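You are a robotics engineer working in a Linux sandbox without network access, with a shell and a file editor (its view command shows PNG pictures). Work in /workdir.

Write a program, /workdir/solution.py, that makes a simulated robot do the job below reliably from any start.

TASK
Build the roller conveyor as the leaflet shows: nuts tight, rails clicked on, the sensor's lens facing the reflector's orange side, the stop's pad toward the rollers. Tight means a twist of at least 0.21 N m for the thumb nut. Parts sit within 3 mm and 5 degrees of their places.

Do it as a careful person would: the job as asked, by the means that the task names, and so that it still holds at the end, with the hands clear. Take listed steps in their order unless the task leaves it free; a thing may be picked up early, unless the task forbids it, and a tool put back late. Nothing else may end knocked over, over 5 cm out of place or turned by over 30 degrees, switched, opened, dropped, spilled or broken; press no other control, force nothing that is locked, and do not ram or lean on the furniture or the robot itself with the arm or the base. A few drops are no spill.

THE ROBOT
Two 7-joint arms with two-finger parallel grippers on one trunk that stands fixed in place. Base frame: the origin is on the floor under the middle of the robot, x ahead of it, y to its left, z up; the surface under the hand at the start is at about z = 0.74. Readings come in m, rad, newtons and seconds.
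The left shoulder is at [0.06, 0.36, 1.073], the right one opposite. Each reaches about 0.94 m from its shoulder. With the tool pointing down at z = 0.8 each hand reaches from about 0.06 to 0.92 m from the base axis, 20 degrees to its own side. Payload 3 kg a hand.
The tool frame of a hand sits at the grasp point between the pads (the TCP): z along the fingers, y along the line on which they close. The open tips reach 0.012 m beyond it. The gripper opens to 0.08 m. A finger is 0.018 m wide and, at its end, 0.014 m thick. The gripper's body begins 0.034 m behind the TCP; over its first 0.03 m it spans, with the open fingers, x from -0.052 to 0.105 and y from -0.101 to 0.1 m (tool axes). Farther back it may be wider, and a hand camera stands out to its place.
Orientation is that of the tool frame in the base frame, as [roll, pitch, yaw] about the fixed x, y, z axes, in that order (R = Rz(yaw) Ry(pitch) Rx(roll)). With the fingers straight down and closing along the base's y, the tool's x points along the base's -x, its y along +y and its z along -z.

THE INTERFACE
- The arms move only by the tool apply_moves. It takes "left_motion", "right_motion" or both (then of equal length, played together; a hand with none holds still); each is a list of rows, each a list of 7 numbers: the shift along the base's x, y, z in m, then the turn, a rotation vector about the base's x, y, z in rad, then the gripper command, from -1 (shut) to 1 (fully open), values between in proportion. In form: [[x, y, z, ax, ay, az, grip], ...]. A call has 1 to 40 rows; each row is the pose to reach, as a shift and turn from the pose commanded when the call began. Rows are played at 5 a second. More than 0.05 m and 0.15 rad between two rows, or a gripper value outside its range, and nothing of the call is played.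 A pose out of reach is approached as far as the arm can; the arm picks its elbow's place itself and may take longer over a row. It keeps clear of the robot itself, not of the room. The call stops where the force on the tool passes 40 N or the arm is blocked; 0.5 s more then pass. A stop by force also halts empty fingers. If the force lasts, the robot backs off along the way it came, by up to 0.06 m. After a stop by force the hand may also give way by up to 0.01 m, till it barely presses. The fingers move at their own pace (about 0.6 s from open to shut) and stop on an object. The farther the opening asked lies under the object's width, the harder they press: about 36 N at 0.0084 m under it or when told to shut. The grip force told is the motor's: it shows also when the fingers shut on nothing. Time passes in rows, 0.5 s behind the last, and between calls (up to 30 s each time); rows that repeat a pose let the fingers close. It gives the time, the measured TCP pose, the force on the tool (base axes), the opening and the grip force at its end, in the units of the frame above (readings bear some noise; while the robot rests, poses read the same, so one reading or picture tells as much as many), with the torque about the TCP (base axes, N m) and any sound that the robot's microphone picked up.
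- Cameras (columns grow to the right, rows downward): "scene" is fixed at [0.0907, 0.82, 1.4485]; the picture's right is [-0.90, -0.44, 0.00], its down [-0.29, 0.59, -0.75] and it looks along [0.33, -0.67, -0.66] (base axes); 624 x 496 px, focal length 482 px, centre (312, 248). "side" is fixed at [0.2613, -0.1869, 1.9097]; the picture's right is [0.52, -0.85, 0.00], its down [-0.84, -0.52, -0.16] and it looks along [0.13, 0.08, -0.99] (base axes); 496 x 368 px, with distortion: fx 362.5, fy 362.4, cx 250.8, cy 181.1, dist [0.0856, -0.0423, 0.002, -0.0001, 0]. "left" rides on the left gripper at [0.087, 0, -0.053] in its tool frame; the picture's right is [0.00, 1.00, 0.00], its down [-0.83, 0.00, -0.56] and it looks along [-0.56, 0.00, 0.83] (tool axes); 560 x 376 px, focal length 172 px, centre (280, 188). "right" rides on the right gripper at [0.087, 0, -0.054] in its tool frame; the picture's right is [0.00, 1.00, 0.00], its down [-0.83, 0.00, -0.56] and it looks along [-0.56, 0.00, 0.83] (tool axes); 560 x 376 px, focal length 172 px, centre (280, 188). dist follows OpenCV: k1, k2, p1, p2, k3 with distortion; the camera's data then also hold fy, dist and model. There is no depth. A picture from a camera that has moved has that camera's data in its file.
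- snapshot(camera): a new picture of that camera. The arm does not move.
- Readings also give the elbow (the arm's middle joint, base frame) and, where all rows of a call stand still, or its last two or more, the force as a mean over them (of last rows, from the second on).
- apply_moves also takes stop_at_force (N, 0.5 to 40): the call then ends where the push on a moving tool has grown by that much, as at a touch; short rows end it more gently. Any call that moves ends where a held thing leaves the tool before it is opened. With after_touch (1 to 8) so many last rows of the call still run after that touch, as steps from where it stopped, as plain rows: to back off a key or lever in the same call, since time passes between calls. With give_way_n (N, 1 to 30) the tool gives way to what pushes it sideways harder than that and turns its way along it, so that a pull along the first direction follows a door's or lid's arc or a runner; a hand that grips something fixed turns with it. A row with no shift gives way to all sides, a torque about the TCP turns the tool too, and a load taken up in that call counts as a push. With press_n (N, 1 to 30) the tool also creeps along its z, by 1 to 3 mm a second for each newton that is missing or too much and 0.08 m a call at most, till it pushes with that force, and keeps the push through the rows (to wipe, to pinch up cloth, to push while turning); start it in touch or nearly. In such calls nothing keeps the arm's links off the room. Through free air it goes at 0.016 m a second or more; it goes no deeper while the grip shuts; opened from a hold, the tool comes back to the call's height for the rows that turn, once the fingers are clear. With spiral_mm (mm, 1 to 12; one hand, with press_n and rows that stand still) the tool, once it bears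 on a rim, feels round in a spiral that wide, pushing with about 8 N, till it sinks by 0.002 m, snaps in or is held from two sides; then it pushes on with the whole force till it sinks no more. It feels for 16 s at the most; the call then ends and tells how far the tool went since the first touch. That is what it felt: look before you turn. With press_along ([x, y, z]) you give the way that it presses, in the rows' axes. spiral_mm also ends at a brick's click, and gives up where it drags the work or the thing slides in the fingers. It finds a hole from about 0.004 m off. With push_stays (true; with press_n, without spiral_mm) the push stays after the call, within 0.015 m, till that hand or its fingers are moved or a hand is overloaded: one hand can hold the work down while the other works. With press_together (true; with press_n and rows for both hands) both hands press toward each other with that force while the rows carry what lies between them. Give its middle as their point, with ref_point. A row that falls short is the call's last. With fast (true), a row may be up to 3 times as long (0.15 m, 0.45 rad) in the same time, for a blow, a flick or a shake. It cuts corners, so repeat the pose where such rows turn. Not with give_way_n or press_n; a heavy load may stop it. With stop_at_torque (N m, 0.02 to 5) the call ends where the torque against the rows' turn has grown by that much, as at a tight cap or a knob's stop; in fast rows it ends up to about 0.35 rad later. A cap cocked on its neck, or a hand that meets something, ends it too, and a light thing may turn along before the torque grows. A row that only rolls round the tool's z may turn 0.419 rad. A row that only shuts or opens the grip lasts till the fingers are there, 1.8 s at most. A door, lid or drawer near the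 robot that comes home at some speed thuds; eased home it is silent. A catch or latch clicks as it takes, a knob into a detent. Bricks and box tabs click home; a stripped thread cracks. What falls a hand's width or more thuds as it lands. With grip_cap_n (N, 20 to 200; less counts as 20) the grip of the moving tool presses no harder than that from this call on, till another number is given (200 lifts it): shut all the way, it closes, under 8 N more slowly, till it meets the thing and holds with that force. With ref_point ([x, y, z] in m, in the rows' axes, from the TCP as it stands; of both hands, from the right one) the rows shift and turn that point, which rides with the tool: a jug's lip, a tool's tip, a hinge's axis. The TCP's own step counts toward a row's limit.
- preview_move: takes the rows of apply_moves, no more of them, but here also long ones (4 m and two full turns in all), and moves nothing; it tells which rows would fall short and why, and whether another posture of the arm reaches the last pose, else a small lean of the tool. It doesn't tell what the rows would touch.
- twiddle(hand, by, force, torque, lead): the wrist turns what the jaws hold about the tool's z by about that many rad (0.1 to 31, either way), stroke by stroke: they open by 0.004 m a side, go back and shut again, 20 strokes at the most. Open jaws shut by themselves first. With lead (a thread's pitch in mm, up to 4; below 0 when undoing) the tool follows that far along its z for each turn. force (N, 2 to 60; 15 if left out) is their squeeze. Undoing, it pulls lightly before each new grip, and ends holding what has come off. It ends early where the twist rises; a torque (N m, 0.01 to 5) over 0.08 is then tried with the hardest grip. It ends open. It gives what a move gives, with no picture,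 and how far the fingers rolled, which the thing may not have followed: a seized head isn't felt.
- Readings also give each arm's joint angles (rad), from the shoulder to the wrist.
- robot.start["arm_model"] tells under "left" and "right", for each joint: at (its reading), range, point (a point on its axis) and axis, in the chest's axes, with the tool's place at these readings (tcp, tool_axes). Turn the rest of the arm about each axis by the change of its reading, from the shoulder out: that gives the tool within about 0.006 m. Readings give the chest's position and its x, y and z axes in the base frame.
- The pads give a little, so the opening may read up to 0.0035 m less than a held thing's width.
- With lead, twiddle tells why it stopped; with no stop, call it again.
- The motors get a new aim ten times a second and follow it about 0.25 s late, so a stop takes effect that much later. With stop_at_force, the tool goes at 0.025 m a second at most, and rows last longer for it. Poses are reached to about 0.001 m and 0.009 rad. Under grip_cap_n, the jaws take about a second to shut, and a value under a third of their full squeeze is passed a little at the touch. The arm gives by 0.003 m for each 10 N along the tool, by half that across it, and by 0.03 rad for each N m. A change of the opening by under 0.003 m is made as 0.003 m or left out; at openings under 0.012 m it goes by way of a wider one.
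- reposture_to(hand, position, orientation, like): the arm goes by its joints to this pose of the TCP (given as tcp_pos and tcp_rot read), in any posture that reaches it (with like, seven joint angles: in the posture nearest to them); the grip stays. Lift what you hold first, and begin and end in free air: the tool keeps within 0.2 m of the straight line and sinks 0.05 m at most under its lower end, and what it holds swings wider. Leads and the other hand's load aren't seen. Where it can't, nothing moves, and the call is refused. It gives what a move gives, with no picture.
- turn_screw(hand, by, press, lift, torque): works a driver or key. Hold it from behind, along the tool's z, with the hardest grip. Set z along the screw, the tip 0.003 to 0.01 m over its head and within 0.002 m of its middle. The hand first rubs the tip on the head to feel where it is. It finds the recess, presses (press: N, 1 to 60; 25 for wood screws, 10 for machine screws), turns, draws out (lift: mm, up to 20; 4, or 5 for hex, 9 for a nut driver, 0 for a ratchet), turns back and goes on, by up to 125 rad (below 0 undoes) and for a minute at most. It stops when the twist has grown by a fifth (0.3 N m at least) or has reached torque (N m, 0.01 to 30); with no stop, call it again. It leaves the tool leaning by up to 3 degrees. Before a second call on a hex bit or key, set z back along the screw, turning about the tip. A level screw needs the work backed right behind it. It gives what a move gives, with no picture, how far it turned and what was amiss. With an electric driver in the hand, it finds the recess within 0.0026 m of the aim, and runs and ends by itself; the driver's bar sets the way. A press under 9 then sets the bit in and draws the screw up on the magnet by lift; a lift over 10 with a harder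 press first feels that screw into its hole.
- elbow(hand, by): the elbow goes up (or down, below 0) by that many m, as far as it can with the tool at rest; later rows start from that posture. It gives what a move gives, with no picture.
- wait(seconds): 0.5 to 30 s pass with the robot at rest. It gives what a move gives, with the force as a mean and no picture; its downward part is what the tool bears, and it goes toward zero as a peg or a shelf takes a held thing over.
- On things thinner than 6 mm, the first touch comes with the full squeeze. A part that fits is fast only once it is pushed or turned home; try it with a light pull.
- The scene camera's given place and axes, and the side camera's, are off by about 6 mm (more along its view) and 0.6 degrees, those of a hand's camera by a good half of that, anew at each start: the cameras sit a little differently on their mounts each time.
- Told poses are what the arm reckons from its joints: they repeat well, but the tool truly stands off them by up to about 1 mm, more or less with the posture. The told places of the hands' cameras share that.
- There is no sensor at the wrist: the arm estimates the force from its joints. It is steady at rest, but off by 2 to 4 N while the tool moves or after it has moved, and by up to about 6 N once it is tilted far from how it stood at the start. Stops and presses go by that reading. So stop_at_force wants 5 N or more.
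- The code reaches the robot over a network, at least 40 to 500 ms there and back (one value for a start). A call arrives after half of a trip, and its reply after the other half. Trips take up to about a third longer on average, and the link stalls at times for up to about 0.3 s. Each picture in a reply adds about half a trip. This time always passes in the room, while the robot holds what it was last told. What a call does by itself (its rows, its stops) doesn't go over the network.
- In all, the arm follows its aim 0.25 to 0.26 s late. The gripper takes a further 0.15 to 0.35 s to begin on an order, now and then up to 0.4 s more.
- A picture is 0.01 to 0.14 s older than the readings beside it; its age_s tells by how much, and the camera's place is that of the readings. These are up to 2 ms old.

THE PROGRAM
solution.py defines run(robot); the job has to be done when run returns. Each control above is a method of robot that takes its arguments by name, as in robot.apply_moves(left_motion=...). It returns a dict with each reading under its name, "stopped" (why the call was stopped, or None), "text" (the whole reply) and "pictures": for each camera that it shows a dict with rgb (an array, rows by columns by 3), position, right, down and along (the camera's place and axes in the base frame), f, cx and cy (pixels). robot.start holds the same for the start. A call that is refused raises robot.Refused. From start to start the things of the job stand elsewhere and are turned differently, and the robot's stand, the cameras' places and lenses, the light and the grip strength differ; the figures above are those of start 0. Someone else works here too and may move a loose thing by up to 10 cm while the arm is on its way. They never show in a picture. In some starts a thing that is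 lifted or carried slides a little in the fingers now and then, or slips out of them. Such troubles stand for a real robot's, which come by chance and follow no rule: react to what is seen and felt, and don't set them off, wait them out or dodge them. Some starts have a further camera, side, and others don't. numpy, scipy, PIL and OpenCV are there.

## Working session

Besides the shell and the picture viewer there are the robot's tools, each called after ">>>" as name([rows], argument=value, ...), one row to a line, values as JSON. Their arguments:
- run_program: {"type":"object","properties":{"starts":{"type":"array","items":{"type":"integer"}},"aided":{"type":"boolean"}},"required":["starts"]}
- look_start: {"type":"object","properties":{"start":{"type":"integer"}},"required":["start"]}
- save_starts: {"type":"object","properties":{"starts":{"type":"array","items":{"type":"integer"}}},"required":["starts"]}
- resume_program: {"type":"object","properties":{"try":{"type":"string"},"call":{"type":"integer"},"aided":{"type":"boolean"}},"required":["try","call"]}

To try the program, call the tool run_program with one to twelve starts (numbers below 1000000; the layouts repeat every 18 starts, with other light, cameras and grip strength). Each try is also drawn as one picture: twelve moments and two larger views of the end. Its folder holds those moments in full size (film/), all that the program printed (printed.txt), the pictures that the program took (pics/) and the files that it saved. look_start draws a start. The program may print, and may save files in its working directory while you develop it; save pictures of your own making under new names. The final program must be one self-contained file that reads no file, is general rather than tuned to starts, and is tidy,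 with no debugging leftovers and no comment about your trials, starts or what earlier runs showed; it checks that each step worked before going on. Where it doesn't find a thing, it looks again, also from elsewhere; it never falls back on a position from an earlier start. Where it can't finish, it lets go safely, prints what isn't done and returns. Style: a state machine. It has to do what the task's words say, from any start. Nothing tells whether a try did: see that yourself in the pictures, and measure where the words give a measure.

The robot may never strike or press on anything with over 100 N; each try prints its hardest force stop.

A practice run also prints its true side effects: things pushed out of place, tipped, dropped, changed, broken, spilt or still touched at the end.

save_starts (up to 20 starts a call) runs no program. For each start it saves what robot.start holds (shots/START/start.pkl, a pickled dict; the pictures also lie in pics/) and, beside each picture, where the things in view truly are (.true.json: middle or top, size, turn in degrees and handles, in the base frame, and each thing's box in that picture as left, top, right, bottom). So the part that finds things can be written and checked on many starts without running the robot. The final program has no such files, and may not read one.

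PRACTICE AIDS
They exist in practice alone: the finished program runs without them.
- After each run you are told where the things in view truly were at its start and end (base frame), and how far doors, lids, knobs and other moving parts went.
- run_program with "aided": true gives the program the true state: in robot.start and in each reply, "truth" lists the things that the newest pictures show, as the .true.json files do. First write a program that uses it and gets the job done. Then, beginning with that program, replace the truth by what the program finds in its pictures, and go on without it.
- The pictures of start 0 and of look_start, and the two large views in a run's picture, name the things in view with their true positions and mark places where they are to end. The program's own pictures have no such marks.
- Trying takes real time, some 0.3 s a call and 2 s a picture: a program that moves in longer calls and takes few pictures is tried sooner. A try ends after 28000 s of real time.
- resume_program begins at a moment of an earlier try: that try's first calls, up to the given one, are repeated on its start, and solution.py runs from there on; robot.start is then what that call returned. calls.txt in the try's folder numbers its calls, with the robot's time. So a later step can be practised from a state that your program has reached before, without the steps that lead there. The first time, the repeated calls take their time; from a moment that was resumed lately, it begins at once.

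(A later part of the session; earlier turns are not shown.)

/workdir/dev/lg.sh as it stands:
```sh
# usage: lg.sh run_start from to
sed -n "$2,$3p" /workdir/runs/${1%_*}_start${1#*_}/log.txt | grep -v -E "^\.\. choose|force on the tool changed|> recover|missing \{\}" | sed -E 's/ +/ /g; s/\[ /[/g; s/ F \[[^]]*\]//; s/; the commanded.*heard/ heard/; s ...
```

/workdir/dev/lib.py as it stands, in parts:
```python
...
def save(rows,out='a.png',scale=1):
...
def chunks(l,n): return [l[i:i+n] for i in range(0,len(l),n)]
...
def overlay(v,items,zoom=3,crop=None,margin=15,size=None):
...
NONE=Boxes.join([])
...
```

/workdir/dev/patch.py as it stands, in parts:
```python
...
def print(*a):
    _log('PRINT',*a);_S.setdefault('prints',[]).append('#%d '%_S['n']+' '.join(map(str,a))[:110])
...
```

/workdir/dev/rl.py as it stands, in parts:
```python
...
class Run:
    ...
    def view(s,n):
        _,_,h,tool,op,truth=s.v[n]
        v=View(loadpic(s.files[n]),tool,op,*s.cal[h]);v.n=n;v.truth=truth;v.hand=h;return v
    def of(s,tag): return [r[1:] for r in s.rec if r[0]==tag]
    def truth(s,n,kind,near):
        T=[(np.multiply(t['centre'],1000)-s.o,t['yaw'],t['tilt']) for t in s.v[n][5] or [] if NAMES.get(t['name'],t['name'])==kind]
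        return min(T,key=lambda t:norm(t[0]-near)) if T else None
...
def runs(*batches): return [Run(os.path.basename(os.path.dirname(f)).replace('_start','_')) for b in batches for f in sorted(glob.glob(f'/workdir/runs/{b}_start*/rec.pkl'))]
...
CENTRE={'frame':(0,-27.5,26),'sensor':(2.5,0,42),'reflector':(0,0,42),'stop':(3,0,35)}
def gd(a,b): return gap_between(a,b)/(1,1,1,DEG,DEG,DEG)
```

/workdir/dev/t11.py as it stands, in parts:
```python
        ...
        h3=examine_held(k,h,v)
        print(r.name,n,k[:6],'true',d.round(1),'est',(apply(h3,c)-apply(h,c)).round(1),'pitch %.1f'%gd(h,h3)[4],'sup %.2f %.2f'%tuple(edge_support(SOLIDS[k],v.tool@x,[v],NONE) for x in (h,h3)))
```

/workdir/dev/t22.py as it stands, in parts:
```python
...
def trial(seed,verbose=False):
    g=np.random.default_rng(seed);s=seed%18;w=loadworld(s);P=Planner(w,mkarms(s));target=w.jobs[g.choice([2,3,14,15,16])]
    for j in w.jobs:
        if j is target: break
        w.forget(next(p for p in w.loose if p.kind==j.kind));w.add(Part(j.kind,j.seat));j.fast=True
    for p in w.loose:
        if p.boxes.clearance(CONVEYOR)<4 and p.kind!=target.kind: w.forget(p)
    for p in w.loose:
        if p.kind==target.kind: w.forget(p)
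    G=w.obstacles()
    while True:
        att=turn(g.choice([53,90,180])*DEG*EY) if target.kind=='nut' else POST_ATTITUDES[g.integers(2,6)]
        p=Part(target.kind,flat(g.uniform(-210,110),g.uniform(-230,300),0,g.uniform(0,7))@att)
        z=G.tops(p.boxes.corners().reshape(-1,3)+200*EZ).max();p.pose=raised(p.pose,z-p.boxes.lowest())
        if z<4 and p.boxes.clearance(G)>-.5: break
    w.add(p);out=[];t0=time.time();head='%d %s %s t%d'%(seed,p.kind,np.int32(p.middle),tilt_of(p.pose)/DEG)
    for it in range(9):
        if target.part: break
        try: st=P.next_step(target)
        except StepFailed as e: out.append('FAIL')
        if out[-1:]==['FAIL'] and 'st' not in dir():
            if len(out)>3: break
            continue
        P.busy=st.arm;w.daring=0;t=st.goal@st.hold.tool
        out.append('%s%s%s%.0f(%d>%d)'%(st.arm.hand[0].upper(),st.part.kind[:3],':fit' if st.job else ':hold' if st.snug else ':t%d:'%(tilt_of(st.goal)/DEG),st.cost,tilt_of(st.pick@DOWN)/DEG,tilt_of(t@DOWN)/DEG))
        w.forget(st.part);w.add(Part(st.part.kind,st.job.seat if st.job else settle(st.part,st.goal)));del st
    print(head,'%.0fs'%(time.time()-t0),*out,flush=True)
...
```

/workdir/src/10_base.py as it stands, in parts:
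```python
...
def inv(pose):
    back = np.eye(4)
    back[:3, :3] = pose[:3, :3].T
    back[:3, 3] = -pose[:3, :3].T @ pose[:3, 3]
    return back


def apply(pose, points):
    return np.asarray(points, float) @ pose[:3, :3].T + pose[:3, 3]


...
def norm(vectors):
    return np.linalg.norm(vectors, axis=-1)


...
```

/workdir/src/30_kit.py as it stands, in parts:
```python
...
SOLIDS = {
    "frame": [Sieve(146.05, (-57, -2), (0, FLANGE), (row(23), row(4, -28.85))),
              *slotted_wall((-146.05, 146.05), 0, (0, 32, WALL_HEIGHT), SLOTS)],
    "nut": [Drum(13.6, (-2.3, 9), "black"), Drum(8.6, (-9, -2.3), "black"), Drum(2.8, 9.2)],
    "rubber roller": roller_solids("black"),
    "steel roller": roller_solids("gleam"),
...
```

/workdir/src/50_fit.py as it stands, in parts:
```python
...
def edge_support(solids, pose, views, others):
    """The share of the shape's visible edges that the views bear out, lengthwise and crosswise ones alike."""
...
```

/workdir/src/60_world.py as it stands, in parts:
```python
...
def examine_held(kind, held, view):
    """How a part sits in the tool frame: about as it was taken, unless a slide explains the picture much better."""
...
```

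```bash
cd /workdir && sh dev/lg.sh 017_10 1 999 | grep -A14 "stop ASIDE" | head -24; sed -i 's/settle(st.part,st.goal)));del st/settle(st.part,st.goal)));P.vacated[st.part.kind].append(st.part.middle);del st/' dev/t22.py
```

```text
== #204 t568 near nut | stop ASIDE left [-131.2 -46. 44.4] y153.6 t1.0 67 -> [-17.9 305. 44.5] y0.0 t0.0 65 cost 1.3 0s
 sight stop [207, 209] m0.37 [-132.3 -45.5 -13.7] y153.5 t0.9 d [-0.3 0. -0.9 0. -0.1 -0.1] terr[-0.5 0.6 -0.9] yaw-26.0 tilt0
 feel #211 left 0.9 err [0. -0.4 0.9 -0.1 0.1 -0.2] w67.4
 grip w53.6 g 33.7
 align #215 held d [-3.4 -0.5 6.1 0.1 -3.7 -0. ] drift [0. 0. -0. 0. 0. 0.] prior terr[0.6 0.5 -0.8] yaw180.0 tilt1 post terr[1.7 0.1 -6.8] 
 feel #217 left -0.2 err [-0.1 -0.1 -0.2 -0.1 0. 0.1] w53.6
 #219 STOP None heard thud [-16.8 304.9 87.3] y0.1 t3.7
 sight stop [220] m0.00 [-18.4 304.2 -13.4] y-1.5 t0.0 d [-0.5 -0.8 -0.7 0. -0. -1.5] terr[-155.5 -0.9 23.3] yaw-180.0 tilt90
 > search #220
 sight stop [222, 224, 226] m0.00 [-16.5 307.9 -11.6] y0.4 t0.1 d [1.4 2.9 1.1 -0. -0.1 0.4] terr[-153.5 3. 25.1] yaw-180.0 tilt90
 found stop m0.43 [174.7 304.9 -4.3] y-0.1 t91.2 terr[-0.4 -0.3 -0.3] yaw-180.0 tilt90
== #226 t610 near nut fasten left [-88.9 0. 25.8] y0.0 t0.0 0.0
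 feel #228 left 0.5 err [0.4 0.3 0.5 0.1 -0.1 -0.1] w35.0
 twiddle 0.297 2 the twist at the wrist rose to the torque asked for T [0.15, 0.11, 0.08]
 twiddle 0.436 2 the twist at the wrist rose to the torque asked for T [0.25, 0.17, -0.1]
```

```bash
cd /workdir/dev && cat > t23.py <<'EOF'
from rl import *
ims=[]
for r in runs(*sys.argv[1:]):
    for k,n,h,h2,goal,target,job,parts in r.of('align'):
        v=r.view(n);c=np.array(CENTRE.get(k,(0,0,0)),float);t=r.truth(n,k,apply(v.tool@h,c))
        if not t: continue
        d=apply(inv(v.tool),t[0])-apply(h,c)
        if norm(d)>40: continue
        h2=examine_held(k,h,v);e=apply(h2,c)-apply(h,c)
        if norm(d)>2.6 or norm(e)>2.6:
            print(r.name,n,k[:6],'true',d.round(1),'est',e.round(1),'pitch %.1f'%gd(h,h2)[4],'sup %.2f %.2f'%tuple(edge_support(SOLIDS[k],v.tool@x,[v],NONE) for x in (h,h2)))
            ims.append(overlay(v,[(SOLIDS[k],v.tool@h),(SOLIDS[k],v.tool@h2)],crop=(200,70,360,260),zoom=1.9))
save(chunks(ims,4))
EOF
python3 t23.py 017
```

```text
017_0 159 sensor true [ 2.5 -1.5 -0.4] est [ 1.3  0.1 -0.6] pitch 0.4 sup 0.52 0.58
017_0 218 steel  true [ 1.7  2.2 -0.1] est [-0.3  1.2  0.3] pitch -0.3 sup 0.37 0.58
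017_10 177 nut true [-0.1  0.6  4.4] est [1.3 0.  3.7] pitch 1.0 sup 0.06 0.51
017_10 215 stop true [ 0.5 -0.5 -0.8] est [-1.1 -0.4  6. ] pitch -3.7 sup 0.21 0.42
017_10 283 steel  true [ 1.1 -0.2  3. ] est [ 1.8 -0.6  1.3] pitch 1.1 sup 0.25 0.57
017_10 319 steel  true [ 1.1 -0.9  2.7] est [ 1.5 -0.7  1.2] pitch 0.5 sup 0.28 0.55
017_12 72 steel  true [ 3.7  1.6 -0.4] est [-0.4  0.5  0.8] pitch -0.2 sup 0.52 0.57
017_12 105 frame true [ 2.9  1.  -1. ] est [ 2.1  1.2 -0.4] pitch 0.3 sup 0.23 0.74
017_5 180 nut true [-3.6 -0.4 -3.2] est [-0.4 -0.3 -0.4] pitch -0.6 sup 0.30 0.37
017_5 220 nut true [-0.1  0.6 -6.4] est [-2.8 -0.1 -1.5] pitch -1.0 sup 0.21 0.28
```

View /workdir/v/a.png

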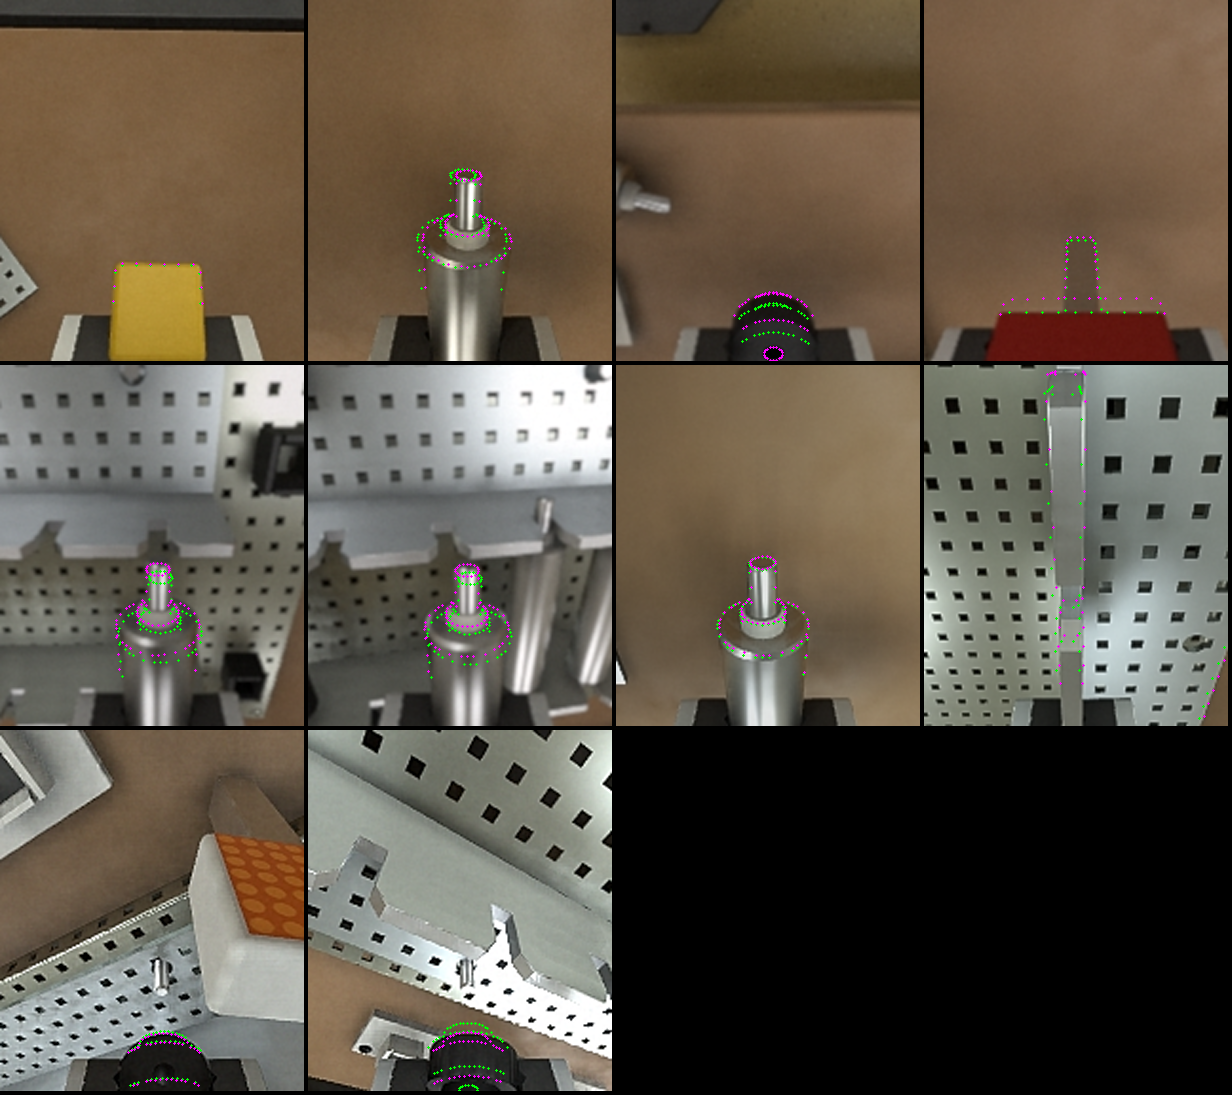

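```bash
cd /workdir && wc -l src/*.py
```

```text
   116 src/10_base.py
   170 src/20_shapes.py
   115 src/30_kit.py
   112 src/40_view.py
   113 src/45_plate.py
   206 src/50_fit.py
   159 src/55_find.py
   193 src/60_world.py
   214 src/70_arm.py
   324 src/80_plan.py
   372 src/90_machine.py
  2094 total
```

```bash
cd /workdir && cat src/10_base.py src/20_shapes.py src/30_kit.py
```

```text
import collections
import functools
import itertools

import cv2
import numpy as np
from scipy import ndimage
from scipy.optimize import least_squares
from scipy.spatial import cKDTree
from scipy.spatial.transform import Rotation
from scipy.stats import theilslopes

DEG = np.pi / 180
EX, EY, EZ = np.eye(3)
HANDS = ("left", "right")


class StepFailed(Exception):
    """A step did not work out; the state machine looks again and retries."""


# ---------------------------------------------------------------- poses (4 x 4)

def shift(x=0.0, y=0.0, z=0.0):
    pose = np.eye(4)
    pose[:3, 3] = x, y, z
    return pose


def turn(vector):
    pose = np.eye(4)
    pose[:3, :3] = cv2.Rodrigues(np.array(vector, float))[0]
    return pose


def flat(x, y, z, yaw=0.0):
    return shift(x, y, z) @ turn(yaw * EZ)


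def inv(pose):
    back = np.eye(4)
    back[:3, :3] = pose[:3, :3].T
    back[:3, 3] = -pose[:3, :3].T @ pose[:3, 3]
    return back


def apply(pose, points):
    return np.asarray(points, float) @ pose[:3, :3].T + pose[:3, 3]


def place_of(pose):
    return pose[:3, 3].copy()


def turn_of(pose):
    return Rotation.from_matrix(pose[:3, :3]).as_rotvec()


def yaw_of(pose):
    """The part of a pose's turn that is about the vertical."""
    return np.arctan2(pose[1, 0] - pose[0, 1], pose[0, 0] + pose[1, 1])


def heading_of(pose):
    """The direction of a pose's x axis, seen from above."""
    return np.arctan2(pose[1, 0], pose[0, 0])


def tilt_of(pose):
    return np.arccos(np.clip(pose[2, 2], -1, 1))


def nudged(pose, step):
    """The pose shifted by step[:3] and turned by step[3:] about its own origin, in base axes."""
    out = turn(step[3:6]) @ pose
    out[:3, 3] = pose[:3, 3] + step[:3]
    return out


def gap_between(start, goal):
    """The step that nudges start onto goal."""
    return np.r_[goal[:3, 3] - start[:3, 3], turn_of(goal @ inv(start))]


def raised(pose, by):
    return shift(z=by) @ pose


def swivelled(pose, angle):
    return nudged(pose, np.r_[0, 0, 0, 0, 0, angle])


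def wrap(angle, period=2 * np.pi):
    return (angle + period / 2) % period - period / 2


def norm(vectors):
    return np.linalg.norm(vectors, axis=-1)


def unit(vectors):
    return vectors / (norm(vectors)[..., None] + 1e-12)


def level_grid(low, high, z, step):
    """Points that cover a level rectangle, as rows (x) by columns (y)."""
    x, y = np.meshgrid(np.arange(low[0], high[0], step), np.arange(low[1], high[1], step), indexing="ij")
    return np.stack([x, y, np.full(x.shape, float(z))], -1)


DOWN = turn(np.pi * EY)


def tool_pose(place, yaw=0.0, pitch=0.0, roll=0.0):
    """Fingers down; at yaw 0 the camera is on the robot's side; pitch swings the fingers toward it."""
    return flat(*place, yaw) @ turn(pitch * EY) @ turn(roll * EX) @ DOWN


# ---------------------------------------------------------------- solids

CLOSE_UP = 140.0


class Boxes:
    """A set of oriented boxes: the form in which things hide and hinder each other."""

    def __init__(self, middles, axes, halves):
        self.middles, self.axes, self.halves = middles, axes, halves

    @staticmethod
    def join(sets):
        sets = list(sets) + [Boxes(np.zeros((0, 3)), np.zeros((0, 3, 3)), np.zeros((0, 3)))]
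        return Boxes(*(np.concatenate(column) for column in zip(*((s.middles, s.axes, s.halves) for s in sets))))

    def __getitem__(self, which):
        return Boxes(self.middles[which], self.axes[which], self.halves[which])

    def moved(self, pose):
        return Boxes(apply(pose, self.middles), pose[:3, :3] @ self.axes, self.halves)

    def grown(self, by):
        return Boxes(self.middles, self.axes, self.halves + by)

    def corners(self):
        signs = np.array(list(itertools.product((-1, 1), repeat=3)))
        return self.middles[:, None] + (signs * self.halves[:, None]) @ self.axes.transpose(0, 2, 1)

    def spans(self):
        return (np.abs(self.axes) @ self.halves[..., None])[..., 0]

    def lowest(self):
        return (self.middles - self.spans())[:, 2].min()

    def highest(self):
        return (self.middles + self.spans())[:, 2].max()

    def clearance(self, other, most=15.0):
        """The least distance to the other set (separating axes); negative where they overlap."""
        apart = np.abs(self.middles[:, None] - other.middles) - self.spans()[:, None] - other.spans()
        mine, theirs = np.nonzero(apart.max(2) < most)
        if not len(mine):
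            return most
        a, b = self[mine], other[theirs]
        rows_a, rows_b = a.axes.transpose(0, 2, 1), b.axes.transpose(0, 2, 1)
        crossed = np.cross(rows_a[:, :, None], rows_b[:, None]).reshape(-1, 9, 3)
        crossed = np.where(norm(crossed)[..., None] > 1e-3, unit(crossed), EZ)
        ways = np.concatenate([rows_a, rows_b, crossed], 1)
        gaps = np.abs(ways @ (a.middles - b.middles)[..., None])
        gaps -= np.abs(ways @ a.axes) @ a.halves[..., None] + np.abs(ways @ b.axes) @ b.halves[..., None]
        return min(most, gaps.max(1).min())

    def entries(self, eye, rays):
        """For each box and ray: after how many lengths the ray enters the box, or infinity."""
        start = (eye - self.middles)[:, None] @ self.axes
        pace = 1 / (rays @ self.axes + 1e-9)
        middle, half = -start * pace, self.halves[:, None] * np.abs(pace)
        enter, leave = (middle - half).max(2), (middle + half).min(2)
        return np.where((enter < leave) & (leave > 0), enter, np.inf)

    def tops(self, points):
        """The height of the first box that lies straight below each point."""
        start, pace = (points - self.middles[:, None]) @ self.axes, 1 / (1e-9 - self.axes[:, 2:])
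        middle, half = -start * pace, self.halves[:, None] * np.abs(pace)
        enter, leave = (middle - half).max(2), (middle + half).min(2)
        return points[:, 2] - np.where((enter < leave) & (enter > 0), enter, 999).min(0)

    def hide(self, points, eye):
        """Which of the points lie behind or inside a box, seen from the eye."""
        low, high = np.r_[points, [eye]].min(0), np.r_[points, [eye]].max(0)
        near = self[((self.middles + self.spans() > low) & (self.middles - self.spans() < high)).all(1)]
        return (near.entries(eye, points - eye) < 1).any(0)


class Block:
    """A box of one colour, given by its ranges along x, y and z (one number: that far both ways)."""

    def __init__(self, x, y, z, colour="metal"):
        ranges = np.array([(-r, r) if np.isscalar(r) else sorted(r) for r in (x, y, z)], float)
        middle, half = ranges.mean(1), np.diff(ranges)[:, 0] / 2
        self.colour, self.flank = colour, 0.0
        self.boxes = Boxes(middle[None], np.eye(3)[None], half[None])

    def rims(self):
        middle, half, axes = self.boxes.middles[0], self.boxes.halves[0], np.eye(3)
        rows = []
        for k, s, t in itertools.product(range(3), (-1, 1), (-1, 1)):
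            one, two = s * axes[k - 1], t * axes[k - 2]
            for along in spread(half[k]):
                rows.append([middle + (one + two) * half + along * axes[k], axes[k], one, two])
        return np.array(rows).reshape(-1, 4, 3)

    def edges(self, eye):
        """Points on the edges, each with its direction and the normals of the two faces that meet there."""
        return self.rims


class Sieve(Block):
    """A metal block with a grid of holes, given by their places along x and along y."""

    def __init__(self, x, y, z, holes):
        super().__init__(x, y, z)
        corners = self.boxes.corners()[0]
        self.face = level_grid(corners[0] - 6, corners[-1] + 6, corners[-1, 2], 1.0)
        self.holes = np.array([(*place, corners[-1, 2]) for place in itertools.product(*holes)])


class Drum:
    """A cylinder of one colour round the z axis of the given pose."""

    def __init__(self, radius, z, colour="metal", pose=np.eye(4)):
        self.radius, self.colour, self.flank = radius, colour, 0.2 * radius * (colour in ("metal", "gleam"))
        low, high = (-z, z) if np.isscalar(z) else sorted(z)
        self.pose, self.half = pose @ shift(z=(low + high) / 2), (high - low) / 2
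        slab = Block(radius, 0.3 * radius, self.half).boxes
        self.boxes = Boxes.join(slab.moved(self.pose @ turn(k * np.pi / 4 * EZ)) for k in range(4))
        angles = np.linspace(0, 2 * np.pi, 2 * int(4 + 2 * radius), endpoint=False)
        self.rims = np.array([[radius * out + self.half * end, np.cross(EZ, out), out, end]
                              for end in (EZ, -EZ) for out in np.c_[np.cos(angles), np.sin(angles), 0 * angles]])

    def edges(self, eye):
        toward = apply(inv(self.pose), eye) * (1, 1, 0)
        rows = [self.rims[::1 if norm(eye) < CLOSE_UP else 2]]
        if norm(toward) > self.radius:
            grazing = np.arccos(self.radius / norm(toward))
            for sign in (-1, 1):
                angles = np.arctan2(toward[1], toward[0]) + sign * grazing + np.array([0, -0.1, 0.1])
                out, one, two = np.c_[np.cos(angles), np.sin(angles), 0 * angles]
                side = np.tile([self.radius * out, EZ, one, two], (len(spread(self.half)), 1, 1))
                side[:, 0, 2] = spread(self.half)
                rows.append(side)
        rows = np.concatenate(rows) @ self.pose[:3, :3].T
        rows[:, 0] += self.pose[:3, 3]
        return rows


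def spread(half):
    """Evenly spaced places along an edge; long edges are sampled more thinly."""
    count = int(round((2 * half) ** 0.7 / 1.6))
    return ((np.arange(count) + 0.5) * 2 / max(count, 1) - 1) * half


def boxes_of(solids):
    return Boxes.join(solid.boxes for solid in solids)


NOTHING = Boxes.join([])


# ---------------------------------------------------------------- the gripper, in its tool frame

TIP = 12.0
FULL_OPENING = 80.0
CAMERA_PLACE = np.array([87.0, 0.0, -53.5])
PAD_MIDDLE = Block(2, 2, (0, 7)).boxes
HAND = boxes_of([
    Block(24, 101, (-100, -34)), Block(32, 45, (-110, -42)), Block((-53, -28), 18, (-83, -42)),
    Block((72, 110), 16, (-85, -46)), Block((25, 80), 8, (-100, -66)), Block(46, 46, (-290, -105))])


@functools.lru_cache(maxsize=None)
def fingers(opening):
    half = opening / 2
    steps = ((9, 0, 15, (-1, TIP)), (9.5, 0, 18, (-7, -1)), (10.5, 5, 22, (-14, -7)), (10.5, 5, 26.5, (-34, -14)))
    return boxes_of(Block(x, (s * (half + inner), s * (half + outer)), z)
                    for s in (-1, 1) for x, inner, outer, z in steps)


# ---------------------------------------------------------------- the kit

PITCH = 12.7
PLATE_HOLES = np.array([18, 31])
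SURFACE = 740.0
TABLE = -12.7
TABLE_TOP = ((-255, -610), (430, 620))
TABLE_TO_GREY = np.exp([0, 0.22, 0.48])
WALL_X, WALL_HEIGHT, FLANGE = 45.0, 52.0, 3.2
STUD_X, STUD_HEIGHT, PIN_Y = 88.9, 15.0, 114.3
SLOTS = (np.arange(8) - 3.5) * 35.0
AXLE_HEIGHT, RAIL_HEIGHT = 35.0, 54.5
NUT_CAUGHT, NUT_TIGHT = 18.4, 12.3
SOCKET_HEIGHT = 15.0
PLATE_SOCKETS = ((-60, 172), (60, 172), (0, -172))
HOLDER_SOCKETS = ((-175, -130), (-175, -70), (-175, -10))
SHELF = TABLE + 6.0
LEAFLET_LEAN = 30 * DEG
CLUTTER_HEIGHT = 65.0
ALONG_X = turn(np.pi / 2 * EY)
LENS = shift(z=68) @ ALONG_X


def around(middle, half):
    return middle - half, middle + half


def row(count, middle=0.0):
    return middle + (np.arange(count) - (count - 1) / 2) * PITCH


def slotted_wall(x, y, levels, slots):
    """levels: the heights of the wall's foot, of its slots' bottoms and of its top."""
    teeth = np.r_[x[0], np.c_[slots - 3.5, slots + 3.5].ravel(), x[1]].reshape(-1, 2)
    return [Block(x, around(y, 2), levels[:2])] + [Block(tooth, around(y, 2), levels[1:]) for tooth in teeth]


def roller_solids(colour):
    return [Drum(10, 37.4, colour, ALONG_X)] + [Drum(radius, (s * 37.4, s * end), "metal", ALONG_X)
                                                 for s in (-1, 1) for radius, end in ((4.8, 41.3), (2.5, 53))]


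SOLIDS = {
    "frame": [Sieve(146.05, (-57, -2), (0, FLANGE), (row(23), row(4, -28.85))),
              *slotted_wall((-146.05, 146.05), 0, (0, 32, WALL_HEIGHT), SLOTS)],
    "nut": [Drum(13.6, (-2.3, 9), "black"), Drum(8.6, (-9, -2.3), "black"), Drum(2.8, 9.2)],
    "rubber roller": roller_solids("black"),
    "steel roller": roller_solids("gleam"),
    "rail": [Block(149.5, 6, 9.5, "blue")],
    "reflector": [Block(6.7, 16.7, (51, 83.1), "white"), Block(6, 6, (0, 51)),
                  Block((6.7, 6.9), 15, (51.7, 81.7), "orange")],
    "sensor": [Block(12.7, 11.7, (51, 83.1), "yellow"), Block(6, 6, (0, 51)),
               Drum(9, (12.7, 17.8), "dark", LENS), Drum(7, (17.8, 18.3), "red", LENS)],
    "stop": [Block(7.7, 26.5, (41, 69.3), "red"), Block(6, 6, (0, 41)), Block((7.7, 13.5), 22.5, (46.7, 65.3), "dark")],
}
POSTS = ("reflector", "sensor", "stop")
ROLLERS = ("rubber roller", "steel roller")
LYING = ("rail", "nut", *ROLLERS)
POST_ATTITUDES = [np.eye(4), turn(np.pi * EX)] + [ALONG_X @ turn(k * np.pi / 2 * EZ) for k in range(4)]
TUMBLES = {"nut": [turn(2 * np.pi * k / count * EZ) @ turn(tilt * DEG * EY)
                   for tilt, count in ((0, 1), (15, 1), (50, 7), (90, 9), (135, 6), (180, 1)) for k in range(count)]}
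PLATE = Sieve(*PLATE_HOLES * PITCH / 2, (TABLE, 0), map(row, PLATE_HOLES))
FIXTURES = boxes_of(
    [PLATE]
    + [Drum(3.7, (0, 11), pose=shift(x, y)) for x in (-STUD_X, STUD_X) for y in (-PIN_Y, PIN_Y)]
    + [Drum(2.5, (0, STUD_HEIGHT), pose=shift(x)) for x in (-STUD_X, STUD_X)]
    + [Block(around(x, 9.5), around(y, 9.5), (0, SOCKET_HEIGHT), "black") for x, y in PLATE_SOCKETS]
    + [Block(around(-175, 20), (-160, 20), (TABLE, SHELF))]
    + [Block(around(x, 9.5), around(y, 9.5), (SHELF, SHELF + SOCKET_HEIGHT)) for x, y in HOLDER_SOCKETS]
    + [Block((-205, 125), around(-288, 52), (TABLE, SHELF))]
    + [block for y in around(-288, 45)
       for block in slotted_wall((-190, 110), y, SHELF + np.array([0, 11, 19]), np.arange(-180, 101, 40))])
TABLE_SLAB = Block(*zip(*TABLE_TOP), (TABLE - 30, TABLE)).boxes
CONVEYOR = Block(104, 152, (0, 64)).boxes


# ---------------------------------------------------------------- the leaflet's steps

class Job:
    """One part to be fitted. It is let go `drop` above its seat; nuts and rails are then made fast."""

    def __init__(self, name, kind, seat, drop=0.0):
        self.name, self.kind, self.seat, self.drop = name, kind, seat, drop
        self.part, self.fast, self.failures = None, False, 0

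    def takes(self, part):
        """Whether the part sits in this job's place."""
        if part.kind != self.kind:
            return False
        off = place_of(part.pose) - place_of(self.seat)
        if self.kind == "nut":
            return norm(off[:2]) < 3 and off[2] < self.drop + 2.5 and part.pose[2, 2] > np.cos(8 * DEG)
        axes = np.diag(part.pose.T @ self.seat)[:3]
        return norm(off) < 3 and (abs(axes[0]) if self.kind in LYING else axes.min()) > np.cos(5 * DEG)

    @property
    def done(self):
        return self.part is not None and (self.fast or self.kind not in ("nut", "rail"))


def leaflet_jobs():
    sides = (("far", 1), ("near", -1))
    rubber_slots = (1, 3)
    jobs = [Job(f"{name} frame", "frame", flat(side * WALL_X, 0, 0, side * np.pi / 2)) for name, side in sides]
    jobs += [Job(f"{name} nut", "nut", shift(side * STUD_X, 0, NUT_TIGHT), NUT_CAUGHT - NUT_TIGHT)
             for name, side in sides]
    jobs += [Job(f"{kind} in slot {slot + 1}", kind, shift(0, SLOTS[slot], AXLE_HEIGHT), 14.5)
             for kind in ROLLERS for slot in reversed(range(len(SLOTS)))
             if (slot in rubber_slots) == (kind == "rubber roller")]
    jobs += [Job(f"{name} rail", "rail", flat(side * WALL_X, 0, RAIL_HEIGHT, np.pi / 2)) for name, side in sides]
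    near, far, end = PLATE_SOCKETS
    return jobs + [Job("reflector", "reflector", flat(*far, 0, np.pi)), Job("sensor", "sensor", flat(*near, 0, 0)),
                   Job("stop", "stop", flat(*end, 0, np.pi / 2))]
```

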